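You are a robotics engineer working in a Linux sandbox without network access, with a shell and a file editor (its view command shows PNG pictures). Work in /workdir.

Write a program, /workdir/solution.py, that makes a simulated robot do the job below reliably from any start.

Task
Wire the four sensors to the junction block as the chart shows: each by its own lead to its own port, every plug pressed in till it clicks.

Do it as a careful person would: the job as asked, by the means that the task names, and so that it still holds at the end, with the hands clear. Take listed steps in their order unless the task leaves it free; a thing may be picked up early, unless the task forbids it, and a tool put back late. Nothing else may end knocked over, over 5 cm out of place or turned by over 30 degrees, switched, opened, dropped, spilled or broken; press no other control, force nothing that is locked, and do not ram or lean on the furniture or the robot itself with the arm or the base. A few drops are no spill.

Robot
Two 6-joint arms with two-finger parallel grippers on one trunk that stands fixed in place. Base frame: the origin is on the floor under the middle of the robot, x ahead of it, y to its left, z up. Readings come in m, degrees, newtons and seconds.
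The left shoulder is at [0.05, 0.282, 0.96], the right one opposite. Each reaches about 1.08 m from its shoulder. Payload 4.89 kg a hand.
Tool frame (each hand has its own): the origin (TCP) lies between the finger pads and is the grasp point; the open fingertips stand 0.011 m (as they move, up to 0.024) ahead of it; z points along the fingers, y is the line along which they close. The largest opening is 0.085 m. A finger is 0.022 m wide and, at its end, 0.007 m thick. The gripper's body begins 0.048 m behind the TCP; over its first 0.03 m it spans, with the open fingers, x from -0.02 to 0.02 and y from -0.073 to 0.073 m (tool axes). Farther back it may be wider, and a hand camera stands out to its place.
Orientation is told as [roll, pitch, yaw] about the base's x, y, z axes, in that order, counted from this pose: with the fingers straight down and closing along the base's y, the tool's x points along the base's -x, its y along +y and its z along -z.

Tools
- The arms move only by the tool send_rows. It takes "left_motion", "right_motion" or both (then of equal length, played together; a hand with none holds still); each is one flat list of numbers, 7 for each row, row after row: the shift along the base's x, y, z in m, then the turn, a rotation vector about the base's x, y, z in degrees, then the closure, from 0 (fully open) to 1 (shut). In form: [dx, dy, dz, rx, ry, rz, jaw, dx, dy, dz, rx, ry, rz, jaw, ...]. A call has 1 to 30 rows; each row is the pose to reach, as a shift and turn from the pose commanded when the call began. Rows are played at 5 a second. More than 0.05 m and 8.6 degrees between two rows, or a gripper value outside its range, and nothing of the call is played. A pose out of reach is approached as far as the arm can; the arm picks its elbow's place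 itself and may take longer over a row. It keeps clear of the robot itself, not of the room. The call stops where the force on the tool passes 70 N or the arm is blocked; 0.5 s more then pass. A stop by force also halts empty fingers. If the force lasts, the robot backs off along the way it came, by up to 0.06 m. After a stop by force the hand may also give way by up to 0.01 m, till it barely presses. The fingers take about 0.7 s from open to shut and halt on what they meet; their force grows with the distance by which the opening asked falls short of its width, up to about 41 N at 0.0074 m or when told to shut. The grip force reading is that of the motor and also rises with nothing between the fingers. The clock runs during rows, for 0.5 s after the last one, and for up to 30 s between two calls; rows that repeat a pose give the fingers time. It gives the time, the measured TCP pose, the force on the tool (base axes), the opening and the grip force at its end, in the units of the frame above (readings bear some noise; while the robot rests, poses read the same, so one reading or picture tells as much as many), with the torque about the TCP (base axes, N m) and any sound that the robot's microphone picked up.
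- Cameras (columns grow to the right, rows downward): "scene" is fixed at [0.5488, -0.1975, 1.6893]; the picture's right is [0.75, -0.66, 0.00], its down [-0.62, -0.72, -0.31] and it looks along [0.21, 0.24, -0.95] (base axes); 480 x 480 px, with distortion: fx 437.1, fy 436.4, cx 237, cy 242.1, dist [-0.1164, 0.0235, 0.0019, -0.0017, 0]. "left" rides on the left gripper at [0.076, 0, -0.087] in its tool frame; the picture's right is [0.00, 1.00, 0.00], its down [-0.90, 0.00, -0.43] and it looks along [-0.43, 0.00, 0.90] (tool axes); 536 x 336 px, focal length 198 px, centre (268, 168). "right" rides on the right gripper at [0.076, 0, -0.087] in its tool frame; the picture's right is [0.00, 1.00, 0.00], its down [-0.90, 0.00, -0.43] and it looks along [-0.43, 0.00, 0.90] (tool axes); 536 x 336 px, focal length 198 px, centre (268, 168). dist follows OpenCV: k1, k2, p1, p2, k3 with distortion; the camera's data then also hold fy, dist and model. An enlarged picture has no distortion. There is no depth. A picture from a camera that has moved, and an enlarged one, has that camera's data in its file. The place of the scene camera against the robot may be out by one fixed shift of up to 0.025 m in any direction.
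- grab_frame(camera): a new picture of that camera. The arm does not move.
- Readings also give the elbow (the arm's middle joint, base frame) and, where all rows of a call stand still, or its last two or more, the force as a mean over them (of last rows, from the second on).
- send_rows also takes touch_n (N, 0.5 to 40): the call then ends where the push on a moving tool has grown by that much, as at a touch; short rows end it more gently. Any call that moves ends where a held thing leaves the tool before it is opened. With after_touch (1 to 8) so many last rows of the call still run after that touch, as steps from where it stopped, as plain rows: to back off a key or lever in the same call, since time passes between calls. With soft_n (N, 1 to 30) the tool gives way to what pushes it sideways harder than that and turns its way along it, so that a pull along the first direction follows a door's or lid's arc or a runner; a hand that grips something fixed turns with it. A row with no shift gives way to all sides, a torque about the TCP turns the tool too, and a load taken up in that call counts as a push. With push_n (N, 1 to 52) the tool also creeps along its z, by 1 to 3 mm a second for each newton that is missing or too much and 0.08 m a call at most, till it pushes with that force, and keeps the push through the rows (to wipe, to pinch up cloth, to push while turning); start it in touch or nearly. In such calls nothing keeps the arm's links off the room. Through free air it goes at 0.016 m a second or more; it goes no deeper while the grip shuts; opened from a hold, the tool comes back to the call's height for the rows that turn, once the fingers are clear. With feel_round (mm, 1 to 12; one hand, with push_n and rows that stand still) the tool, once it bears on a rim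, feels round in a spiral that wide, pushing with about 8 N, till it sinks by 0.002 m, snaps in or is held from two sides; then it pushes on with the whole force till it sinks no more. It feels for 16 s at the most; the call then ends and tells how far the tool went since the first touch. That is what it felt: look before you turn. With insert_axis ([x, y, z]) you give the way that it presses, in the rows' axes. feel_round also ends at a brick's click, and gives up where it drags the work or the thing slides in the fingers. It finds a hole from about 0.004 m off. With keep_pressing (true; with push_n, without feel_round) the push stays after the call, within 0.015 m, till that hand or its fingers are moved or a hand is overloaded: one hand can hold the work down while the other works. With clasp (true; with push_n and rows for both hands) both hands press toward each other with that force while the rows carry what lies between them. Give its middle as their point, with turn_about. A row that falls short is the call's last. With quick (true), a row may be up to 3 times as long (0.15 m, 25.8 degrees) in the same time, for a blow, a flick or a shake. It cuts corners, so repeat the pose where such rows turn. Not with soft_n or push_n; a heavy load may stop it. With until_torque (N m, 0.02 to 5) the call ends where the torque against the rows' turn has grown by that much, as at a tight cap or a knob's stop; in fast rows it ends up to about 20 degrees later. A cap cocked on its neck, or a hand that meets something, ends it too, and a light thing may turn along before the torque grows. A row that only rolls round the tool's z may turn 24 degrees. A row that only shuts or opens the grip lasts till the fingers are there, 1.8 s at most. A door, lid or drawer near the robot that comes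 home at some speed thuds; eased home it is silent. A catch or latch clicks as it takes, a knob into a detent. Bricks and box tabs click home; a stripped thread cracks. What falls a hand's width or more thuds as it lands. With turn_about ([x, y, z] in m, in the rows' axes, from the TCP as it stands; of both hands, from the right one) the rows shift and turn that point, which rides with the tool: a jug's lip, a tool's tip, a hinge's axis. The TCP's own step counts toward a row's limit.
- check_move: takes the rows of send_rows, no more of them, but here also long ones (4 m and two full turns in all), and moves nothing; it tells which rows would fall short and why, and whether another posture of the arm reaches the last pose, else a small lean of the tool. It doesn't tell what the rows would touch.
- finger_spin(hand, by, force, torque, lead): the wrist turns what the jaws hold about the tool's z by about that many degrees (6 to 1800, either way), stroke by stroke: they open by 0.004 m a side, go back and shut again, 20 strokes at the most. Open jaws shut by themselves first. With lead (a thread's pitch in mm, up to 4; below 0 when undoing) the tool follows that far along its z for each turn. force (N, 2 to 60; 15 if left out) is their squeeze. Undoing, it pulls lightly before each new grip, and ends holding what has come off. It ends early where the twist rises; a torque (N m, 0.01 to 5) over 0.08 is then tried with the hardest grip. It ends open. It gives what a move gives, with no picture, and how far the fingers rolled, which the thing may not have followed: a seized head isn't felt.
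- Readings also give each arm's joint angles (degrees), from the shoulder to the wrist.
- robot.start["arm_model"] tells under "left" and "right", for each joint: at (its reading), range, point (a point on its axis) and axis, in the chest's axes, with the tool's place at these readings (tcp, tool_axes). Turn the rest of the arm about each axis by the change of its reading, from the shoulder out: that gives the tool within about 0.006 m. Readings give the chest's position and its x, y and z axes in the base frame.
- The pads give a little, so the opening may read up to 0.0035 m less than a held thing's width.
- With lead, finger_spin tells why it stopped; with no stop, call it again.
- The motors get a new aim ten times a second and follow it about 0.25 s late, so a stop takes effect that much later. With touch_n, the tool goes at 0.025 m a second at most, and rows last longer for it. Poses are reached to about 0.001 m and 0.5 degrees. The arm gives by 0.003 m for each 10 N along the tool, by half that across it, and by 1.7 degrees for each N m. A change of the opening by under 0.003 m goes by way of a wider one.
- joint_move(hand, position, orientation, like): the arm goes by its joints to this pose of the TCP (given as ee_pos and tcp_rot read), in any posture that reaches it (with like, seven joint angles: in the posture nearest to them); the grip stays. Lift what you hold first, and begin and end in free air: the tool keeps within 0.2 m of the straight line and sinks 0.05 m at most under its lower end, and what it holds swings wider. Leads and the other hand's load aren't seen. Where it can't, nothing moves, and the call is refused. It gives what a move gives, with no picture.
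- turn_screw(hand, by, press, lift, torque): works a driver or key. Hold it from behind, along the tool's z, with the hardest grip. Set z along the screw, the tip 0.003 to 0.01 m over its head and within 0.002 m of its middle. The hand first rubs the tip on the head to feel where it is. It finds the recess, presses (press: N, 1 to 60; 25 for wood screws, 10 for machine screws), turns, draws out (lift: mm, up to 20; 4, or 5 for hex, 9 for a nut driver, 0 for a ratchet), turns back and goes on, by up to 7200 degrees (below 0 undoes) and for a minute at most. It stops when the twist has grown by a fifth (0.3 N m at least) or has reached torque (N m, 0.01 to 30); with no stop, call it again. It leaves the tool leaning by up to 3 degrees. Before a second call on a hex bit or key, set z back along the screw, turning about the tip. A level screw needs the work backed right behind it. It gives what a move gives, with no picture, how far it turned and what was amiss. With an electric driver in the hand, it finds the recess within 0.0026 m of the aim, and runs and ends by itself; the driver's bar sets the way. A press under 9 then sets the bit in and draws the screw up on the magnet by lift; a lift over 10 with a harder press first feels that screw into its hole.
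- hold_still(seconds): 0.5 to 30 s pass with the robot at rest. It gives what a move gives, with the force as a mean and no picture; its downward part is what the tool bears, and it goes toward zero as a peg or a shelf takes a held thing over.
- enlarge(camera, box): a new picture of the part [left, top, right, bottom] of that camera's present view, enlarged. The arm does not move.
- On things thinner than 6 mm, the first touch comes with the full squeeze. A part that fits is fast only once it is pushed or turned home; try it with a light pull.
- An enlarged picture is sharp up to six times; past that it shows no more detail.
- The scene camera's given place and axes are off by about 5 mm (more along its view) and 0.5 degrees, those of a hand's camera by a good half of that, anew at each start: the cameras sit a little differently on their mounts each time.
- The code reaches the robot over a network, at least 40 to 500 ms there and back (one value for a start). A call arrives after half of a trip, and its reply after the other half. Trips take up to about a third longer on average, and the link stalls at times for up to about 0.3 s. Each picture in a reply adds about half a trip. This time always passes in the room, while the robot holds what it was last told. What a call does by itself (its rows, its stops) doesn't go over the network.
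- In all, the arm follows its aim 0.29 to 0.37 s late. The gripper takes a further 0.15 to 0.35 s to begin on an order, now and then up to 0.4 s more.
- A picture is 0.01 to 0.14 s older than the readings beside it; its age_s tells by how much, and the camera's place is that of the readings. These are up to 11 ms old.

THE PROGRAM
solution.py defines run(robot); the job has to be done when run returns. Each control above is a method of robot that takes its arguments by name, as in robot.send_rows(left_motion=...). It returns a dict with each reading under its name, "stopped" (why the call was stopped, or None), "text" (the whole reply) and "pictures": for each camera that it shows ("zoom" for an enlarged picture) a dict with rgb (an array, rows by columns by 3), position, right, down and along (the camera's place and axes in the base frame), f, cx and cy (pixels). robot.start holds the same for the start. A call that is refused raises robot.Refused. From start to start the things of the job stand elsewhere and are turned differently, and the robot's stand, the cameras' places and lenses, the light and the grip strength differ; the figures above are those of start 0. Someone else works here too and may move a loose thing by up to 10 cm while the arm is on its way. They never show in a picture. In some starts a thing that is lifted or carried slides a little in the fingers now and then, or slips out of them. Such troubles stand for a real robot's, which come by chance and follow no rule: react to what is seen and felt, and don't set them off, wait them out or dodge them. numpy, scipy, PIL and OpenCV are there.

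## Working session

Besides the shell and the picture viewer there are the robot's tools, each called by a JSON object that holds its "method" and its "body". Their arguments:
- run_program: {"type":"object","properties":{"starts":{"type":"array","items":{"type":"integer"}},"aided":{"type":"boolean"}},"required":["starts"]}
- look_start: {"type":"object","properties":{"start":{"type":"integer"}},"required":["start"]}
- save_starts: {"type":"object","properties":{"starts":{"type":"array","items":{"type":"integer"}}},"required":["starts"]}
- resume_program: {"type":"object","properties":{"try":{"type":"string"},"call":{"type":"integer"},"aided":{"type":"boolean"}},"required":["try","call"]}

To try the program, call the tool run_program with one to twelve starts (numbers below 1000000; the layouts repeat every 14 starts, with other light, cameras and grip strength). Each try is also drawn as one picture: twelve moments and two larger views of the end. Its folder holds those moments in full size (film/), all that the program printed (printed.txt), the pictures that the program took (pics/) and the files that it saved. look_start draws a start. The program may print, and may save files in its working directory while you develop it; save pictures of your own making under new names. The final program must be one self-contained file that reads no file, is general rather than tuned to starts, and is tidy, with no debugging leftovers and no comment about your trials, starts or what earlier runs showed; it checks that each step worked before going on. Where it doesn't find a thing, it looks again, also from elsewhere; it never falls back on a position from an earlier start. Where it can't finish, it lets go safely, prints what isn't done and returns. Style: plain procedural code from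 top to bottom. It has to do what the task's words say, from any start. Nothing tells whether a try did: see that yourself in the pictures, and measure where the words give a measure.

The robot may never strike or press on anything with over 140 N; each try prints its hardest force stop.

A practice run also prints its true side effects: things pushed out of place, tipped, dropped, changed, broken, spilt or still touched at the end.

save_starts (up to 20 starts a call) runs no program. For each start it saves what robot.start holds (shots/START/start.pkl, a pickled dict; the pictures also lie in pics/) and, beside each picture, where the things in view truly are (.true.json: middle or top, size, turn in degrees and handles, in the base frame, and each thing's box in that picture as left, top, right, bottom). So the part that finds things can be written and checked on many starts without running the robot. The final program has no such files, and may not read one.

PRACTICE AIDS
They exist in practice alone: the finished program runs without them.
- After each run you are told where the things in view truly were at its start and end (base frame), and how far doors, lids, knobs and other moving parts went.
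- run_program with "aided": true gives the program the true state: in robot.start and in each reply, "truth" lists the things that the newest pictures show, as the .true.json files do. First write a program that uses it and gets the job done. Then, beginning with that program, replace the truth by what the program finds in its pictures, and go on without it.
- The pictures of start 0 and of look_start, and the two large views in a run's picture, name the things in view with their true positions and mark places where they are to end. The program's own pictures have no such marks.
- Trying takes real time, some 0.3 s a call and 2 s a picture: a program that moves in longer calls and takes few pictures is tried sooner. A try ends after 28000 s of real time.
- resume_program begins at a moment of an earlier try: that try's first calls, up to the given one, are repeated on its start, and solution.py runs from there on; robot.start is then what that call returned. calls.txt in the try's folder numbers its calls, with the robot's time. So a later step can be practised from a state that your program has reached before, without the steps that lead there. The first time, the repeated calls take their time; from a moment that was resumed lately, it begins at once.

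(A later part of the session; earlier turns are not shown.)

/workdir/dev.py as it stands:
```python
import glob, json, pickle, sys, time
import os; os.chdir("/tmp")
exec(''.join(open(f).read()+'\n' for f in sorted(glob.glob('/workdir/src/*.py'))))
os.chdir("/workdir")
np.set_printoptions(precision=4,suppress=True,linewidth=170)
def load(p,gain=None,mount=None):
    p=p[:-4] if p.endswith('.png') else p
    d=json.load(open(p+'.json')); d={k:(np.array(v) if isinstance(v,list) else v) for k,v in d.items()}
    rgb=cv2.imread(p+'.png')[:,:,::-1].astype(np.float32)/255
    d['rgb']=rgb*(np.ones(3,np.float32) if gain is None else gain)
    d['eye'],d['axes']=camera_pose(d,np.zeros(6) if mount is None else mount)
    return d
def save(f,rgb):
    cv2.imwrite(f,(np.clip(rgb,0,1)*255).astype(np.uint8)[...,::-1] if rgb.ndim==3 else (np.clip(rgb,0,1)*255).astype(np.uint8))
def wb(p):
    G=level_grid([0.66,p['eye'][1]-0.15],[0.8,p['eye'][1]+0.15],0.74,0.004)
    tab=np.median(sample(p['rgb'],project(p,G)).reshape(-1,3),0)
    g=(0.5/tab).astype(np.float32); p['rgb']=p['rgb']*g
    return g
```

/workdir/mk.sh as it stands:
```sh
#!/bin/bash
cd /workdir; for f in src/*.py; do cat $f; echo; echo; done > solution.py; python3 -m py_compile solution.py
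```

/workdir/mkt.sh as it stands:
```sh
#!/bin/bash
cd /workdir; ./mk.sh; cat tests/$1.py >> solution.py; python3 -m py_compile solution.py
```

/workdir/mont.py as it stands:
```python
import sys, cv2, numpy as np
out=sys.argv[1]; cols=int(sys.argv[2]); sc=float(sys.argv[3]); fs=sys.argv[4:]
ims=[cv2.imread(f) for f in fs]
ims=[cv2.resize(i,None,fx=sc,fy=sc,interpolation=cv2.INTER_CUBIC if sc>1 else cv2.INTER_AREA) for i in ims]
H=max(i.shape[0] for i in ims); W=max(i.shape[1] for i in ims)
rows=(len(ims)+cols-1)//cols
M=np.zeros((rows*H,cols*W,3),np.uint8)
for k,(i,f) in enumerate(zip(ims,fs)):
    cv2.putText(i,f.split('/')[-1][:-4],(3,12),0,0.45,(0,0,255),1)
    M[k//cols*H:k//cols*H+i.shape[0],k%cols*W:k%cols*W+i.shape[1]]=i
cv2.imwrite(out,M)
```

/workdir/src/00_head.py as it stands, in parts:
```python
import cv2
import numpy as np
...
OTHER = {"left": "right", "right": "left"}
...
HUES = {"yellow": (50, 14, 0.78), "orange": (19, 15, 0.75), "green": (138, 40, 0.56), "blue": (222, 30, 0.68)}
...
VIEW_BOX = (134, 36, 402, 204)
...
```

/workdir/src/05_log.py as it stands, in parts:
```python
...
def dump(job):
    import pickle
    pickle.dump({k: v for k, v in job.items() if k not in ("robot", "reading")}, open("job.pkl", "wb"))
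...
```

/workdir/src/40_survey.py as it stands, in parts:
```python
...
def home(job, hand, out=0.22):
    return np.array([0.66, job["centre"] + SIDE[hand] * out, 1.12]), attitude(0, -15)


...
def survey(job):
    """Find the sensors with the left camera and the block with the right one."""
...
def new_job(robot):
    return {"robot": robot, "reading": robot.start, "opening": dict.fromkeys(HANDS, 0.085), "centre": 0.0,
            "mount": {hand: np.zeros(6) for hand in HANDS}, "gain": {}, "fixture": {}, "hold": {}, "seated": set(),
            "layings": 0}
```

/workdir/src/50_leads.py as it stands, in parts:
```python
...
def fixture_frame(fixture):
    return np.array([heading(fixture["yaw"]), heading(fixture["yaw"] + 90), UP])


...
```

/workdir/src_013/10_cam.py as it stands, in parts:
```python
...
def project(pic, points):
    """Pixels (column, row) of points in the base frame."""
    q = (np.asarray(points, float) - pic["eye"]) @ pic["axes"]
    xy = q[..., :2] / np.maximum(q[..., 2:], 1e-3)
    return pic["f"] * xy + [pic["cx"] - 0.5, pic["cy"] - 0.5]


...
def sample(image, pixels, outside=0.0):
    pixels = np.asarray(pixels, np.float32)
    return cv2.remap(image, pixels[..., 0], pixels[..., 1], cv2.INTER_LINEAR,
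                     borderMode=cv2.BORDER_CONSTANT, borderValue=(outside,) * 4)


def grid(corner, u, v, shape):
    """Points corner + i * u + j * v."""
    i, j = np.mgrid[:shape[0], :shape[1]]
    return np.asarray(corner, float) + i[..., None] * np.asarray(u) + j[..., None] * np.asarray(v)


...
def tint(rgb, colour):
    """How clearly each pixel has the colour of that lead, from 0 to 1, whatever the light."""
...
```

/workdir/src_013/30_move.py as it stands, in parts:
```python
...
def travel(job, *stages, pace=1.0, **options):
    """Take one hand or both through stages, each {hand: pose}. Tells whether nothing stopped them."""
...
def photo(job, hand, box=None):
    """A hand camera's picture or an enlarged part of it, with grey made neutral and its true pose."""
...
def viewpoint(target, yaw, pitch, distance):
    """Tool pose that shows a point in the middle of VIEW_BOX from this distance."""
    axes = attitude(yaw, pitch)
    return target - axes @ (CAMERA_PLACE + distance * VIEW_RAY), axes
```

```bash
cd /workdir && python3 - <<'E'
import pickle,glob
for f in sorted(glob.glob('/workdir/runs/01*/job.pkl')):
    j=pickle.load(open(f,'rb'))
    if 'back' in j: print(f.split('/')[-2],round(j['back'],3),round(j['centre'],3),[(t['centre'],t['size'],t['yaw']) for t in j.get('truth',[]) if 'chart' in t['name']])
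E
python3 mont.py v/a.png 6 0.45 runs/008_start{0,1,2,3,4,5,6,7,8,9,10,11}/pics/004_scene.png
```

```text
010_start2 0.885 -0.051 [([1.169, -0.04, 0.873], [0.42, 0.193, 0.265], -81.0)]
011_start1 0.835 -0.001 [([1.149, 0.109, 0.873], [0.42, 0.193, 0.265], -91.0)]
011_start2 0.885 -0.051 [([1.169, -0.04, 0.873], [0.42, 0.193, 0.265], -81.0)]
011_start6 0.836 0.05 [([1.122, 0.14, 0.873], [0.42, 0.193, 0.265], -100.0)]
013_start0 0.835 -0.001 [([1.107, -0.06, 0.873], [0.42, 0.193, 0.265], -101.0)]
013_start5 0.885 -0.051 [([1.119, 0.043, 0.873], [0.42, 0.193, 0.265], -105.0)]
013_start8 0.884 -0.1 [([1.134, -0.126, 0.873], [0.42, 0.193, 0.265], -87.0)]
017_start14 0.836 0.0 [([1.107, -0.06, 0.873], [0.42, 0.193, 0.265], -101.0)]
017_start16 0.886 -0.051 [([1.169, -0.04, 0.873], [0.42, 0.193, 0.265], -81.0)]
017_start18 0.835 -0.051 [([1.079, -0.02, 0.873], [0.42, 0.193, 0.265], -91.0)]
017_start19 0.885 -0.049 [([1.119, 0.043, 0.873], [0.42, 0.193, 0.265], -105.0)]
017_start20 0.834 0.049 [([1.122, 0.14, 0.873], [0.42, 0.193, 0.265], -100.0)]
017_start22 0.885 -0.1 [([1.134, -0.125, 0.873], [0.42, 0.193, 0.265], -87.0)]
```

View /workdir/v/a.png

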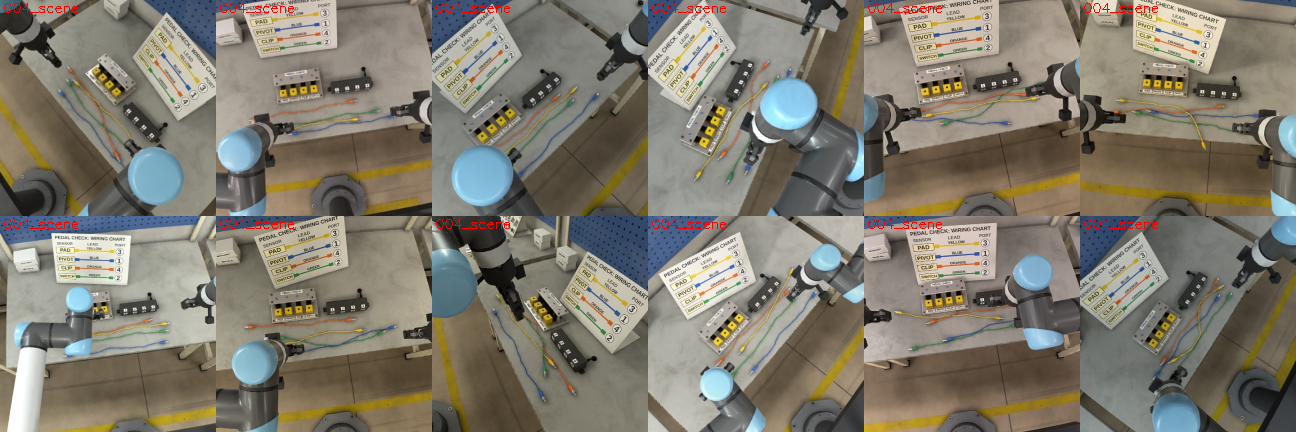

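```bash
cd /workdir && cat > src/45_chart.py <<'E'
# ---------------------------------------------------------------- the wiring chart

def straight_strokes(rgb, colour):
    """Ends of the long, straight, roughly level strokes of one colour in a picture, the longest first."""
    labels = ndimage.label(tint(rgb, colour) > 0.3, np.ones((3, 3)))[0]
    strokes = []
    for k, box in enumerate(ndimage.find_objects(labels), 1):
        pixels = (np.argwhere(labels[box] == k) + [box[0].start, box[1].start])[:, ::-1]
        if np.ptp(pixels[:, 0]) > max(40, 1.5 * np.ptp(pixels[:, 1])):
            slope, level = np.polyfit(*pixels.T, 1)
            if np.std(pixels[:, 1] - slope * pixels[:, 0]) < 0.04 * np.ptp(pixels[:, 0]):
                strokes.append([(x, slope * x + level) for x in (pixels[:, 0].max() + 0.5, pixels[:, 0].min() - 0.5)])
    return sorted(strokes, key=lambda ends: ends[1][0] - ends[0][0])[:5]


def find_chart(rgb):
    """The colours of the chart's lines from top to bottom, and the mapping from the chart to the picture.

    On the chart, line k runs from (0, k) to (1, k). A hand's camera shows it upside down.
    """
    ideal = np.array([(x, k) for k in range(4) for x in (0, 1)], float)
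    best = 0.03, None
    for strokes in itertools.product(*(straight_strokes(rgb, colour) for colour in HUES)):
        order = np.argsort([-ends[0][1] - ends[1][1] for ends in strokes])
        ends = np.concatenate([strokes[k] for k in order])
        mapping = cv2.findHomography(ideal, ends)[0]
        lengths = np.linalg.norm(ends[::2] - ends[1::2], axis=1)
        if mapping is not None and lengths.min() > 0.6 * lengths.max():
            miss = np.abs(cv2.perspectiveTransform(ideal[None], mapping)[0] - ends).max() / lengths.mean()
            if miss < best[0]:
                best = miss, ([list(HUES)[k] for k in order], mapping)
    return best[1]
E
sed -i 's/^import cv2/import itertools\n\nimport cv2/' src/00_head.py
cat > t10.py <<'E'
exec(open('dev.py').read())
ims=[]
for s in range(12):
    p=load(f'runs/008_start{s}/pics/006_left'); wb(p)
    r=find_chart(p['rgb']); print(s, r and r[0])
    if r and len(ims)<3:
        G=grid([-0.7,-0.7],[0,0.01],[0.004,0],(440,540))
        ims.append(sample(p['rgb'],cv2.perspectiveTransform(G,r[1])))
top=np.hstack(ims[:2])
j=pickle.load(open('runs/017_start14/job.pkl','rb'))
fs=sorted(glob.glob('runs/017_start14/pics/*zoom.png')); row=[]
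for h,f in (('left',fs[1]),('right',fs[6])):
    p=load(f,j['gain'][h],j['mount'][h]); fx=j['fixture'][h]; F=fixture_frame(fx)
    G=grid(fx['middle']+0.02*F[0]+0.108*F[1],-0.0004*F[0],-0.0004*F[1],(160,540))
    row.append(sample(p['rgb'],project(p,G)))
save('v/a.png',np.vstack([top,np.hstack(row)]))
E
python3 t10.py
```

```text
0 None
1 None
2 None
3 None
4 None
5 None
6 None
7 None
8 None
9 None
10 None
11 None<string>:18: RuntimeWarning: divide by zero encountered in divide
<string>:18: RuntimeWarning: invalid value encountered in multiply
Traceback (most recent call last):
  File "/workdir/t10.py", line 9, in <module>
    top=np.hstack(ims[:2])
ValueError: need at least one array to concatenate
```

View /workdir/v/a.png

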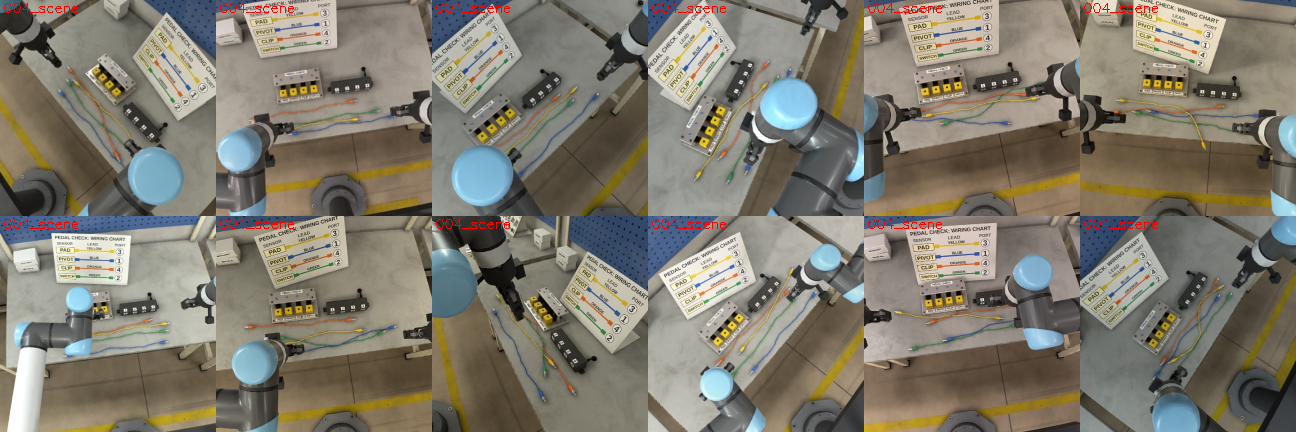

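```bash
cd /workdir && cat > tests/chart.py <<'E'
def run(robot):
    job = new_job(robot)
    survey(job)
    dump(job)
    for hand, aside, yaw, pitch, distance in (("left", 0, -12, -38, 0.55), ("right", 0, 12, -38, 0.55), ("left", 0.1, 0, -32, 0.55)):
        target = np.array([job["back"] + 0.27, job["centre"] + aside, job["bench"] + 0.11])
        travel(job, {OTHER[hand]: home(job, OTHER[hand], 0.46)}, {hand: viewpoint(target, yaw, pitch, distance)})
        photo(job, hand, VIEW_BOX)
E
./mkt.sh chart
```

```text
(no output)
```

{"method": "run_program", "body": {"starts": [17,21,23,26,33], "aided": true}}

```text
start 17: the program ran to its end; ended at 80 s after 39 calls; force stops 0; side effects: none; picture: runs/020_start17/film.png
truly, at the start (base frame, m): yellow lead middle [0.82, 0.09, 0.744]; yellow plug middle [0.853, 0.346, 0.747], turned 49.0 degrees; yellow plug middle [0.759, -0.16, 0.748], turned -105.0 degrees; blue lead middle [0.675, -0.022, 0.743]; blue plug middle [0.674, 0.238, 0.747], turned 55.0 degrees; blue plug middle [0.675, -0.282, 0.747], turned 36.0 degrees; orange lead middle [0.791, -0.027, 0.743]; orange plug middle [0.798, 0.228, 0.747], turned 17.0 degrees; orange plug middle [0.799, -0.279, 0.747], turned 22.0 degrees; green lead middle [0.723, 0.044, 0.743]; green plug middle [0.728, 0.304, 0.747], turned 48.0 degrees; green plug middle [0.718, -0.216, 0.747], turned 46.0 degrees
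truly, at the end (base frame, m): yellow lead middle [0.82, 0.09, 0.744]; yellow plug middle [0.853, 0.346, 0.747], turned 49.0 degrees; yellow plug middle [0.759, -0.16, 0.748], turned -105.0 degrees; blue lead middle [0.675, -0.022, 0.743]; blue plug middle [0.674, 0.238, 0.747], turned 55.0 degrees; blue plug middle [0.675, -0.282, 0.747], turned 36.0 degrees; orange lead middle [0.791, -0.027, 0.743]; orange plug middle [0.798, 0.228, 0.747], turned 17.0 degrees; orange plug middle [0.799, -0.279, 0.747], turned 22.0 degrees; green lead middle [0.723, 0.044, 0.743]; green plug middle [0.728, 0.304, 0.747], turned 48.0 degrees; green plug middle [0.718, -0.216, 0.747], turned 46.0 degrees

start 21: the program ran to its end; ended at 58 s after 29 calls; force stops 0; side effects: none; picture: runs/020_start21/film.png
truly, at the start (base frame, m): yellow lead middle [0.742, 0.121, 0.744]; yellow plug middle [0.725, 0.38, 0.747], turned -178.0 degrees; yellow plug middle [0.748, -0.137, 0.747], turned -2.0 degrees; blue lead middle [0.704, -0.05, 0.746]; blue plug middle [0.677, 0.208, 0.747], turned -2.0 degrees; blue plug middle [0.742, -0.307, 0.747], turned -174.0 degrees; orange lead middle [0.821, 0.164, 0.743]; orange plug middle [0.837, 0.423, 0.747], turned 39.0 degrees; orange plug middle [0.809, -0.096, 0.747], turned 46.0 degrees; green lead middle [0.708, 0.01, 0.743]; green plug middle [0.758, 0.262, 0.747], turned 36.0 degrees; green plug middle [0.722, -0.245, 0.747], turned 69.0 degrees
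truly, at the end (base frame, m): yellow lead middle [0.742, 0.121, 0.744]; yellow plug middle [0.725, 0.38, 0.747], turned -178.0 degrees; yellow plug middle [0.748, -0.137, 0.747], turned -2.0 degrees; blue lead middle [0.704, -0.05, 0.746]; blue plug middle [0.677, 0.208, 0.747], turned -2.0 degrees; blue plug middle [0.742, -0.307, 0.747], turned -174.0 degrees; orange lead middle [0.821, 0.164, 0.743]; orange plug middle [0.837, 0.423, 0.747], turned 39.0 degrees; orange plug middle [0.809, -0.096, 0.747], turned 46.0 degrees; green lead middle [0.708, 0.01, 0.743]; green plug middle [0.758, 0.262, 0.747], turned 36.0 degrees; green plug middle [0.722, -0.245, 0.747], turned 69.0 degrees

start 23: the program ran to its end; ended at 61 s after 28 calls; force stops 0; side effects: none; picture: runs/020_start23/film.png
truly, at the start (base frame, m): yellow lead middle [0.754, -0.242, 0.744]; yellow plug middle [0.724, 0.016, 0.747], turned 46.0 degrees; yellow plug middle [0.808, -0.496, 0.747], turned 68.0 degrees; blue lead middle [0.621, -0.206, 0.743]; blue plug middle [0.614, 0.054, 0.747], turned 57.0 degrees; blue plug middle [0.629, -0.466, 0.747], turned 38.0 degrees; orange lead middle [0.764, -0.125, 0.743]; orange plug middle [0.767, 0.135, 0.747], turned 44.0 degrees; orange plug middle [0.751, -0.385, 0.747], turned 51.0 degrees; green lead middle [0.683, -0.111, 0.743]; green plug middle [0.673, 0.149, 0.747], turned 51.0 degrees; green plug middle [0.694, -0.371, 0.747], turned 49.0 degrees
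truly, at the end (base frame, m): yellow lead middle [0.754, -0.242, 0.744]; yellow plug middle [0.724, 0.016, 0.747], turned 46.0 degrees; yellow plug middle [0.808, -0.496, 0.747], turned 68.0 degrees; blue lead middle [0.621, -0.206, 0.743]; blue plug middle [0.614, 0.054, 0.747], turned 57.0 degrees; blue plug middle [0.629, -0.466, 0.747], turned 38.0 degrees; orange lead middle [0.764, -0.125, 0.743]; orange plug middle [0.767, 0.135, 0.747], turned 44.0 degrees; orange plug middle [0.751, -0.385, 0.747], turned 51.0 degrees; green lead middle [0.683, -0.111, 0.743]; green plug middle [0.673, 0.149, 0.747], turned 51.0 degrees; green plug middle [0.694, -0.371, 0.747], turned 49.0 degrees

start 26: the program ran to its end; ended at 67 s after 29 calls; force stops 0; side effects: none; picture: runs/020_start26/film.png
truly, at the start (base frame, m): yellow lead middle [0.774, -0.051, 0.743]; yellow plug middle [0.773, 0.209, 0.747], turned 55.0 degrees; yellow plug middle [0.776, -0.311, 0.747], turned 51.0 degrees; blue lead middle [0.681, -0.057, 0.743]; blue plug middle [0.69, 0.203, 0.747], turned 53.0 degrees; blue plug middle [0.671, -0.317, 0.747], turned 34.0 degrees; orange lead middle [0.804, 0.049, 0.743]; orange plug middle [0.801, 0.309, 0.747], turned 44.0 degrees; orange plug middle [0.807, -0.211, 0.747], turned 50.0 degrees; green lead middle [0.723, -0.031, 0.743]; green plug middle [0.728, 0.229, 0.747], turned 48.0 degrees; green plug middle [0.718, -0.291, 0.747], turned 45.0 degrees
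truly, at the end (base frame, m): yellow lead middle [0.774, -0.051, 0.743]; yellow plug middle [0.773, 0.209, 0.747], turned 55.0 degrees; yellow plug middle [0.776, -0.311, 0.747], turned 51.0 degrees; blue lead middle [0.681, -0.057, 0.743]; blue plug middle [0.69, 0.203, 0.747], turned 53.0 degrees; blue plug middle [0.671, -0.317, 0.747], turned 34.0 degrees; orange lead middle [0.804, 0.049, 0.743]; orange plug middle [0.801, 0.309, 0.747], turned 44.0 degrees; orange plug middle [0.807, -0.211, 0.747], turned 50.0 degrees; green lead middle [0.723, -0.031, 0.743]; green plug middle [0.728, 0.229, 0.747], turned 48.0 degrees; green plug middle [0.718, -0.291, 0.747], turned 45.0 degrees

start 33: the program ran to its end; ended at 52 s after 29 calls; force stops 0; side effects: none; picture: runs/020_start33/film.png
truly, at the start (base frame, m): yellow lead middle [0.758, 0.04, 0.745]; yellow plug middle [0.794, 0.287, 0.747], turned 60.0 degrees; yellow plug middle [0.611, -0.138, 0.729], turned -153.0 degrees; blue lead middle [0.755, -0.133, 0.743]; blue plug middle [0.752, 0.127, 0.747], turned 45.0 degrees; blue plug middle [0.775, -0.393, 0.747], turned 42.0 degrees; orange lead middle [0.766, 0.051, 0.744]; orange plug middle [0.734, 0.308, 0.747], turned 54.0 degrees; orange plug middle [0.806, -0.205, 0.747], turned 56.0 degrees; green lead middle [0.713, -0.06, 0.743]; green plug middle [0.741, 0.199, 0.747], turned 42.0 degrees; green plug middle [0.686, -0.318, 0.747], turned 40.0 degrees
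truly, at the end (base frame, m): yellow lead middle [0.758, 0.04, 0.745]; yellow plug middle [0.794, 0.287, 0.747], turned 60.0 degrees; yellow plug middle [0.611, -0.138, 0.729], turned -153.0 degrees; blue lead middle [0.755, -0.133, 0.743]; blue plug middle [0.752, 0.127, 0.747], turned 45.0 degrees; blue plug middle [0.775, -0.393, 0.747], turned 42.0 degrees; orange lead middle [0.766, 0.051, 0.744]; orange plug middle [0.734, 0.308, 0.747], turned 54.0 degrees; orange plug middle [0.806, -0.205, 0.747], turned 56.0 degrees; green lead middle [0.713, -0.06, 0.743]; green plug middle [0.741, 0.199, 0.747], turned 42.0 degrees; green plug middle [0.686, -0.318, 0.747], turned 40.0 degrees
```

```bash
cd /workdir && cat runs/020*/log.txt | cut -c1-60 | grep -v -E "^(sens|block)"; python3 mont.py v/a.png 4 0.55 $(for s in 17 21 23 33; do ls runs/020_start$s/pics/*zoom.png | tail -3 | head -2; done)
```

```text
(no output)
```

View /workdir/v/a.png

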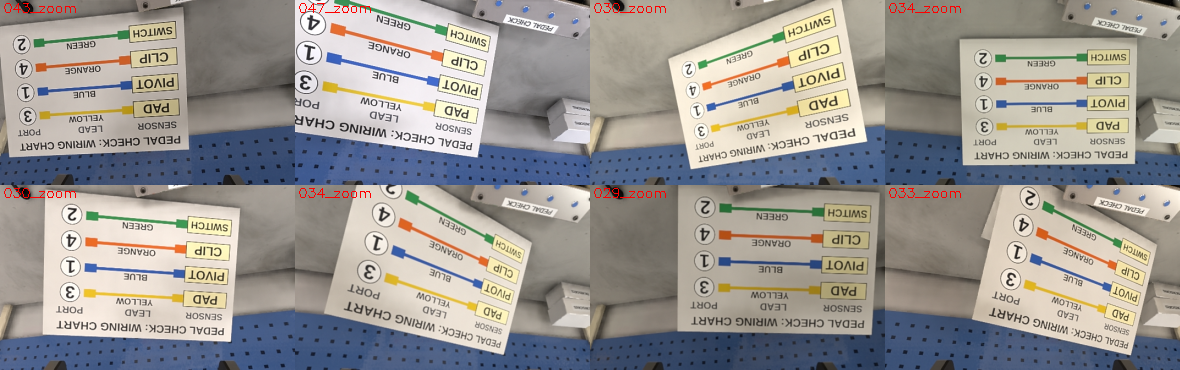

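```bash
cd /workdir && ls && ls src runs && wc -l src/*.py && cat mk.sh mkt.sh
```

```text
__pycache__
base.py
dev.py
e1.py
e2.py
e3.py
e4.py
e5.py
e6.py
ed.py
jumps.py
lg.sh
mk.sh
mkr.py
mkt.sh
mont.py
pics
pt.py
run_v1.py.txt
runs
shots
sm.py
solution.py
src
src_013
start0
t1.py
t10.py
t2.py
t3.py
t4.py
t5.py
t6.py
t7.py
t8.py
t9.py
tests
tl.py
v
vis0.py
runs:
002_start0
003_start0
004_start0
005_start0
006_start0
007_start0
008_start0
008_start1
008_start10
008_start11
008_start2
008_start3
008_start4
008_start5
008_start6
008_start7
008_start8
008_start9
009_start0
009_start13
009_start8
010_start2
011_start1
011_start2
011_start6
012_start1
013_start0
013_start5
013_start8
014_start5
015_start0
016_start0
017_start14
017_start16
017_start18
017_start19
017_start20
017_start22
018_start22
019_start22
020_start17
020_start21
020_start23
020_start26
020_start33

src:
00_head.py
05_log.py
10_cam.py
20_fix.py
25_plug.py
30_move.py
40_survey.py
45_chart.py
50_leads.py
60_grasp.py
70_insert.py
90_run.py
   43 src/00_head.py
   63 src/05_log.py
   75 src/10_cam.py
   74 src/20_fix.py
   98 src/25_plug.py
   86 src/30_move.py
   59 src/40_survey.py
   32 src/45_chart.py
  110 src/50_leads.py
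  211 src/60_grasp.py
  138 src/70_insert.py
  119 src/90_run.py
 1108 total
#!/bin/bash
cd /workdir; for f in src/*.py; do cat $f; echo; echo; done > solution.py; python3 -m py_compile solution.py
#!/bin/bash
cd /workdir; ./mk.sh; cat tests/$1.py >> solution.py; python3 -m py_compile solution.py
```

```bash
cd /workdir && cat src/00_head.py src/05_log.py src/10_cam.py src/20_fix.py
```

```text
import itertools

import cv2
import numpy as np
from scipy import ndimage
from scipy.optimize import least_squares, linear_sum_assignment
from scipy.spatial import cKDTree
from scipy.spatial.transform import Rotation as Rot

HANDS = ("left", "right")
OTHER = {"left": "right", "right": "left"}
SIDE = {"left": 1, "right": -1}
FIXTURE = {"left": "sensors", "right": "block"}
UP = np.array([0.0, 0.0, 1.0])
# Hue, its tolerance and saturation of each lead's colour.
HUES = {"yellow": (50, 14, 0.78), "orange": (19, 15, 0.75), "green": (138, 40, 0.56), "blue": (222, 30, 0.68)}

# The parts, in metres.
PITCH = 0.052
LABEL_OFFSET = 0.024
SOCKET_RISE = 0.048
RADIUS, BODY, NOSE, COLLAR = 0.0075, 0.0226, 0.021, 0.009
# Boxes about a fixture's middle: from and to along its back, half width, height over the bench.
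SHAPES = {"sensors": [(-0.043, 0.12, 0.118, 0.007), (-0.018, 0.04, 0.096, 0.048), (0.036, 0.12, 0.118, 0.07)],
          "block": [(-0.037, 0.019, 0.104, 0.048), (-0.02, 0.005, 0.121, 0.01), (0.019, 0.06, 0.095, 0.03)]}
SOCKET_HEIGHTS = (0.74, 0.84)
WORK_LOW, WORK_HIGH = np.array([0.5, -0.75]), np.array([1.1, 0.75])

# The hands, in their tool frames.
DOWN_AXES = np.diag([-1.0, 1.0, -1.0])
FINGER_HEEL, FINGER_TOE = np.array([-0.011, 0.0, 0.0235]), np.array([0.011, 0.0, 0.0235])
CAMERA_PLACE = np.array([0.076, 0.0, -0.087])
VIEW_RAY = np.array([-0.206, 0.0, 0.979])
VIEW_BOX = (134, 36, 402, 204)
WIDE_BOX = (108, 0, 428, 200)
HOVER_BOX = (179, 118, 357, 230)
HOLD_BOX = (210, 172, 326, 244)
YAW_RANGE = {"left": (-175, 135), "right": (-135, 175)}
ROW_BOX = (168, 58, 368, 183)
# Way of the held plug when a lead is laid out: nearer, outward and up from the far plug's spot, bearing, dip.
LAYING = ((0.05, 0.3, 0.4, 110, 35), (0.06, 0.08, 0.5, 125, 45), (0.06, 0.08, 0.4, 125, 45), (0.03, 0.25, 0.3, 105, 30),
          (0.0, 0.44, 0.13, 90, 10), (0.0, 0.52, 0.03, 90, 0))
NEAT_HOLD = {"neck": np.array([0.0068, 0.0, 0.0247]), "axis": np.array([0.866, 0.0, 0.5])}
#DEBUG<
np.set_printoptions(precision=4, suppress=True, linewidth=200)
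LOG = open("log.txt", "w")


def log(*a):
    print(*[round(x, 4) if isinstance(x, float) else x for x in a], file=LOG, flush=True)


def brief(r):
    return [l[:80] for l in r["text"].split("\n") if not l.startswith(("t:", "left_", "right_", "chest", "left joints", "right joints"))]


def state(job, hand):
    r = job["reading"]
    return "t%.0f p%s r%s F%s gap%s %s %s" % (r["t"], r[hand + "_ee_pos"], r[hand + "_tcp_rot"], r.get(hand + "_mean force", r[hand + "_wrist_force"]), r[hand + "_finger_gap"], (r["stopped"] or "")[:50], brief(r) or "")


def note_truth(job, reply):
    if "truth" in reply:
        job["truth"] = reply["truth"]
        with open("truth.txt", "a") as out:
            for t in reply["truth"]:
                if t["name"].endswith("plug"):
                    print("%.1f" % job["reading"]["t"], t["name"][0], *t["centre"], t.get("tilt"), file=out)


def peek(job):
    note_truth(job, job["robot"].grab_frame(camera="scene"))
    log("  peek", [(t["name"][0], t["centre"], t.get("tilt")) for t in job.get("truth", []) if t["name"].endswith("plug") and any(t["name"].startswith(h["colour"]) for h in job["hold"].values())])


SNAPS = {}


def snapshot(job, colour):
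    import copy, pickle
    SNAPS[job["reading"]["t"]] = colour, copy.deepcopy({k: v for k, v in job.items() if k not in ("robot", "reading", "view", "truth")})
    pickle.dump(SNAPS, open("snaps.pkl", "wb"))


def true_miss(job, colour, plug):
    mid = plug["neck"] - 0.006 * plug["axis"]
    ts = [np.array(t["centre"]) for t in job.get("truth", []) if t["name"] == colour + " plug"]
    return "" if not ts else "miss%s" % np.round(1000 * (mid - min(ts, key=lambda t: np.linalg.norm(t - mid))), 1)


def true_hold(job, hand):
    hold = job["hold"][hand]
    place, axes = tool_pose(job, hand)
    ts = [t for t in job.get("truth", []) if t["name"] == hold["colour"] + " plug"]
    if not ts:
        return ""
    t = min(ts, key=lambda t: np.linalg.norm(t["centre"] - place))
    d = (t["centre"] - place) @ axes - (hold["neck"] - 0.006 * hold["axis"])
    a = hold["axis"]
    return "true-est a,y,n %s tilt %s est %.0f" % (np.round(1000 * np.array([d @ a, d[1], d @ [a[2], 0, -a[0]]]), 1), t.get("tilt"), np.degrees(np.arccos((axes @ a)[2])))


def dump(job):
    import pickle
    pickle.dump({k: v for k, v in job.items() if k not in ("robot", "reading")}, open("job.pkl", "wb"))
#DEBUG>
# ---------------------------------------------------------------- pictures

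def unit(v):
    v = np.asarray(v, float)
    return v / np.linalg.norm(v)


def heading(degrees):
    return np.array([np.cos(np.radians(degrees)), np.sin(np.radians(degrees)), 0.0])


def camera_pose(pic, mount):
    """Place and axes (right, down, along as columns) of a camera, given its mount's error."""
    axes = np.array([pic["right"], pic["down"], pic["along"]], float).T
    return pic["position"] + axes @ mount[:3], axes @ Rot.from_rotvec(mount[3:]).as_matrix()


def project(pic, points):
    """Pixels (column, row) of points in the base frame."""
    q = (np.asarray(points, float) - pic["eye"]) @ pic["axes"]
    xy = q[..., :2] / np.maximum(q[..., 2:], 1e-3)
    return pic["f"] * xy + [pic["cx"] - 0.5, pic["cy"] - 0.5]


def sight(pic, pixels):
    """Directions in the base frame in which these pixels look."""
    xy = (np.asarray(pixels, float) - [pic["cx"] - 0.5, pic["cy"] - 0.5]) / pic["f"]
    return np.concatenate([xy, np.ones_like(xy[..., :1])], -1) @ pic["axes"].T


def sample(image, pixels, outside=0.0):
    pixels = np.asarray(pixels, np.float32)
    return cv2.remap(image, pixels[..., 0], pixels[..., 1], cv2.INTER_LINEAR,
                     borderMode=cv2.BORDER_CONSTANT, borderValue=(outside,) * 4)


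def grid(corner, u, v, shape):
    """Points corner + i * u + j * v."""
    i, j = np.mgrid[:shape[0], :shape[1]]
    return np.asarray(corner, float) + i[..., None] * np.asarray(u) + j[..., None] * np.asarray(v)


def level_grid(low, high, z, step):
    shape = np.ceil((np.asarray(high[:2]) - low[:2]) / step).astype(int)
    return grid([low[0], low[1], z], [step, 0, 0], [0, step, 0], shape)


def tint(rgb, colour):
    """How clearly each pixel has the colour of that lead, from 0 to 1, whatever the light."""
    hsv = cv2.cvtColor(rgb, cv2.COLOR_RGB2HSV)
    hue, width, saturation = HUES[colour]
    off = np.abs((hsv[..., 0] - hue + 180) % 360 - 180)
    return (np.clip((width - off) / 4 + 0.5, 0, 1) * np.clip(hsv[..., 1] / saturation / 0.4 - 1, 0, 1)
            * np.clip((hsv[..., 2] - 0.02) / 0.03, 0, 1))


def peak(score):
    """Highest value of a 2-D array and its place, to a fraction of a cell."""
    i, j = np.unravel_index(np.argmax(score), score.shape)
    place = np.array([i, j], float)
    for k, line in enumerate((score[:, j], score[i])):
        n = int(place[k])
        if 0 < n < len(line) - 1:
            a, b, c = line[n - 1:n + 2]
            place[k] += 0.5 * (a - c) / min(a - 2 * b + c, -1e-9)
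    return float(score[i, j]), place


def contrast(*parts):
    """Filter that adds up the weighted means over some regions."""
    return sum(weight * region / region.sum() for weight, region in parts).astype(np.float32)


def correlate(image, kernel):
    return cv2.filter2D(image, -1, kernel, borderType=cv2.BORDER_CONSTANT)
# ---------------------------------------------------------------- sensors and junction block
# A fixture is {"middle", "yaw"}: the middle of its four sockets and the direction of its back.

def sockets(fixture):
    """The four sockets of a fixture, from left to right."""
    return fixture["middle"] + np.outer([1.5, 0.5, -0.5, -1.5], PITCH * heading(fixture["yaw"] + 90))


def spot_fixture(kind, pic):
    """Rough place of a fixture in one picture, with the score of the match.

    The sensors show as a row of four yellow squares, the block as four white labels on black.
    """
    step, best = 0.002, (0.0, None)
    back, across = np.mgrid[-16:17, -16:17] * step
    r = np.hypot(back, across)
    if kind == "sensors":
        feature, offset = tint(pic["rgb"], "yellow"), 0.0
        gaps = (np.abs(across) > 0.021) & (back > 0.005) & (back < 0.016)
        behind = (np.abs(across) < 0.014) & (back > 0.019) & (back < 0.027)
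        kernel = contrast((1.1, (r > 0.006) & (r < 0.016)), (-0.5, gaps), (-0.8, behind))
    else:
        feature, offset = np.clip((pic["rgb"].min(-1) - 0.2) / 0.25, 0, 1), LABEL_OFFSET
        kernel = contrast((1.2, r < 0.009), (-2.5, (r > 0.014) & (r < 0.03) & (back > 0.004)))
    for z in np.arange(*SOCKET_HEIGHTS, 0.012):
        points = level_grid(WORK_LOW, WORK_HIGH, z, step)
        one = np.maximum(correlate(sample(feature, project(pic, points), outside=0.5), kernel), 0)
        for yaw in range(-30, 31, 2):
            marks = sockets({"middle": -offset * heading(yaw), "yaw": yaw})
            shifts = np.round(marks[:, :2] / step).astype(int)
            score, place = peak(sum(np.roll(one, -shift, (0, 1)) for shift in shifts) / 4)
            if score > best[0]:
                best = score, {"middle": points[0, 0] + [*(place * step), 0], "yaw": float(yaw)}
    return best


def see_sockets(kind, fixture, pic, reach):
    """Pixels of the rims of a fixture's sockets in a near picture, as {socket: pixel}."""
    step, n = 0.00025, int((reach + 0.009) / 0.00025)
    r = np.hypot(*np.mgrid[-32:33, -32:33]) * step
    if kind == "sensors":
        feature = tint(pic["rgb"], "yellow")
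        kernel = contrast((1, (r > 0.0055) & (r < 0.0068)), (-1, (r > 0.0035) & (r < 0.0052)))
    else:
        feature = np.log(pic["rgb"].mean(-1) + 0.05)
        rim = np.abs(r - 0.0051)
        kernel = contrast((2, rim < 0.0004), (-2, (rim > 0.0008) & (rim < 0.0016)))
    found = {}
    for k, socket in enumerate(sockets(fixture)):
        corner = socket - [n * step, n * step, 0]
        pixels = project(pic, grid(corner, [step, 0, 0], [0, step, 0], (2 * n + 1, 2 * n + 1)))
        if pixels.min() < 0 or np.any(pixels.max((0, 1)) > np.array(feature.shape[::-1]) - 1):
            continue
        score, place = peak(correlate(sample(feature, pixels), kernel)[32:-32, 32:-32])
        if score > (0.5 if kind == "sensors" else 0.15):
            found[k] = project(pic, corner + [*((place + 32) * step), 0])
    return found


def adjust(fixture, views, mount):
    """Fit a fixture's place and the error of the camera's mount to the rims seen in several views."""
    def misses(x):
        points = sockets({"middle": x[:3], "yaw": x[3]})
        rows = []
        for pic, found in views:
            eye, axes = camera_pose(pic, x[4:])
            pixels = project(dict(pic, eye=eye, axes=axes), points)
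            rows += [(pixels[k] - pixel) / 0.4 for k, pixel in found.items()]
        return np.concatenate(rows + [x[4:7] / 0.004, x[7:] / 0.008])

    fit = least_squares(misses, [*fixture["middle"], fixture["yaw"], *mount], loss="soft_l1",
                        x_scale=[0.001] * 3 + [0.3] + [0.001] * 3 + [0.003] * 3)
    pixel_error = 0.4 * np.median(np.abs(fit.fun[:-6]))
    return {"middle": fit.x[:3], "yaw": fit.x[3]}, fit.x[4:], pixel_error
```

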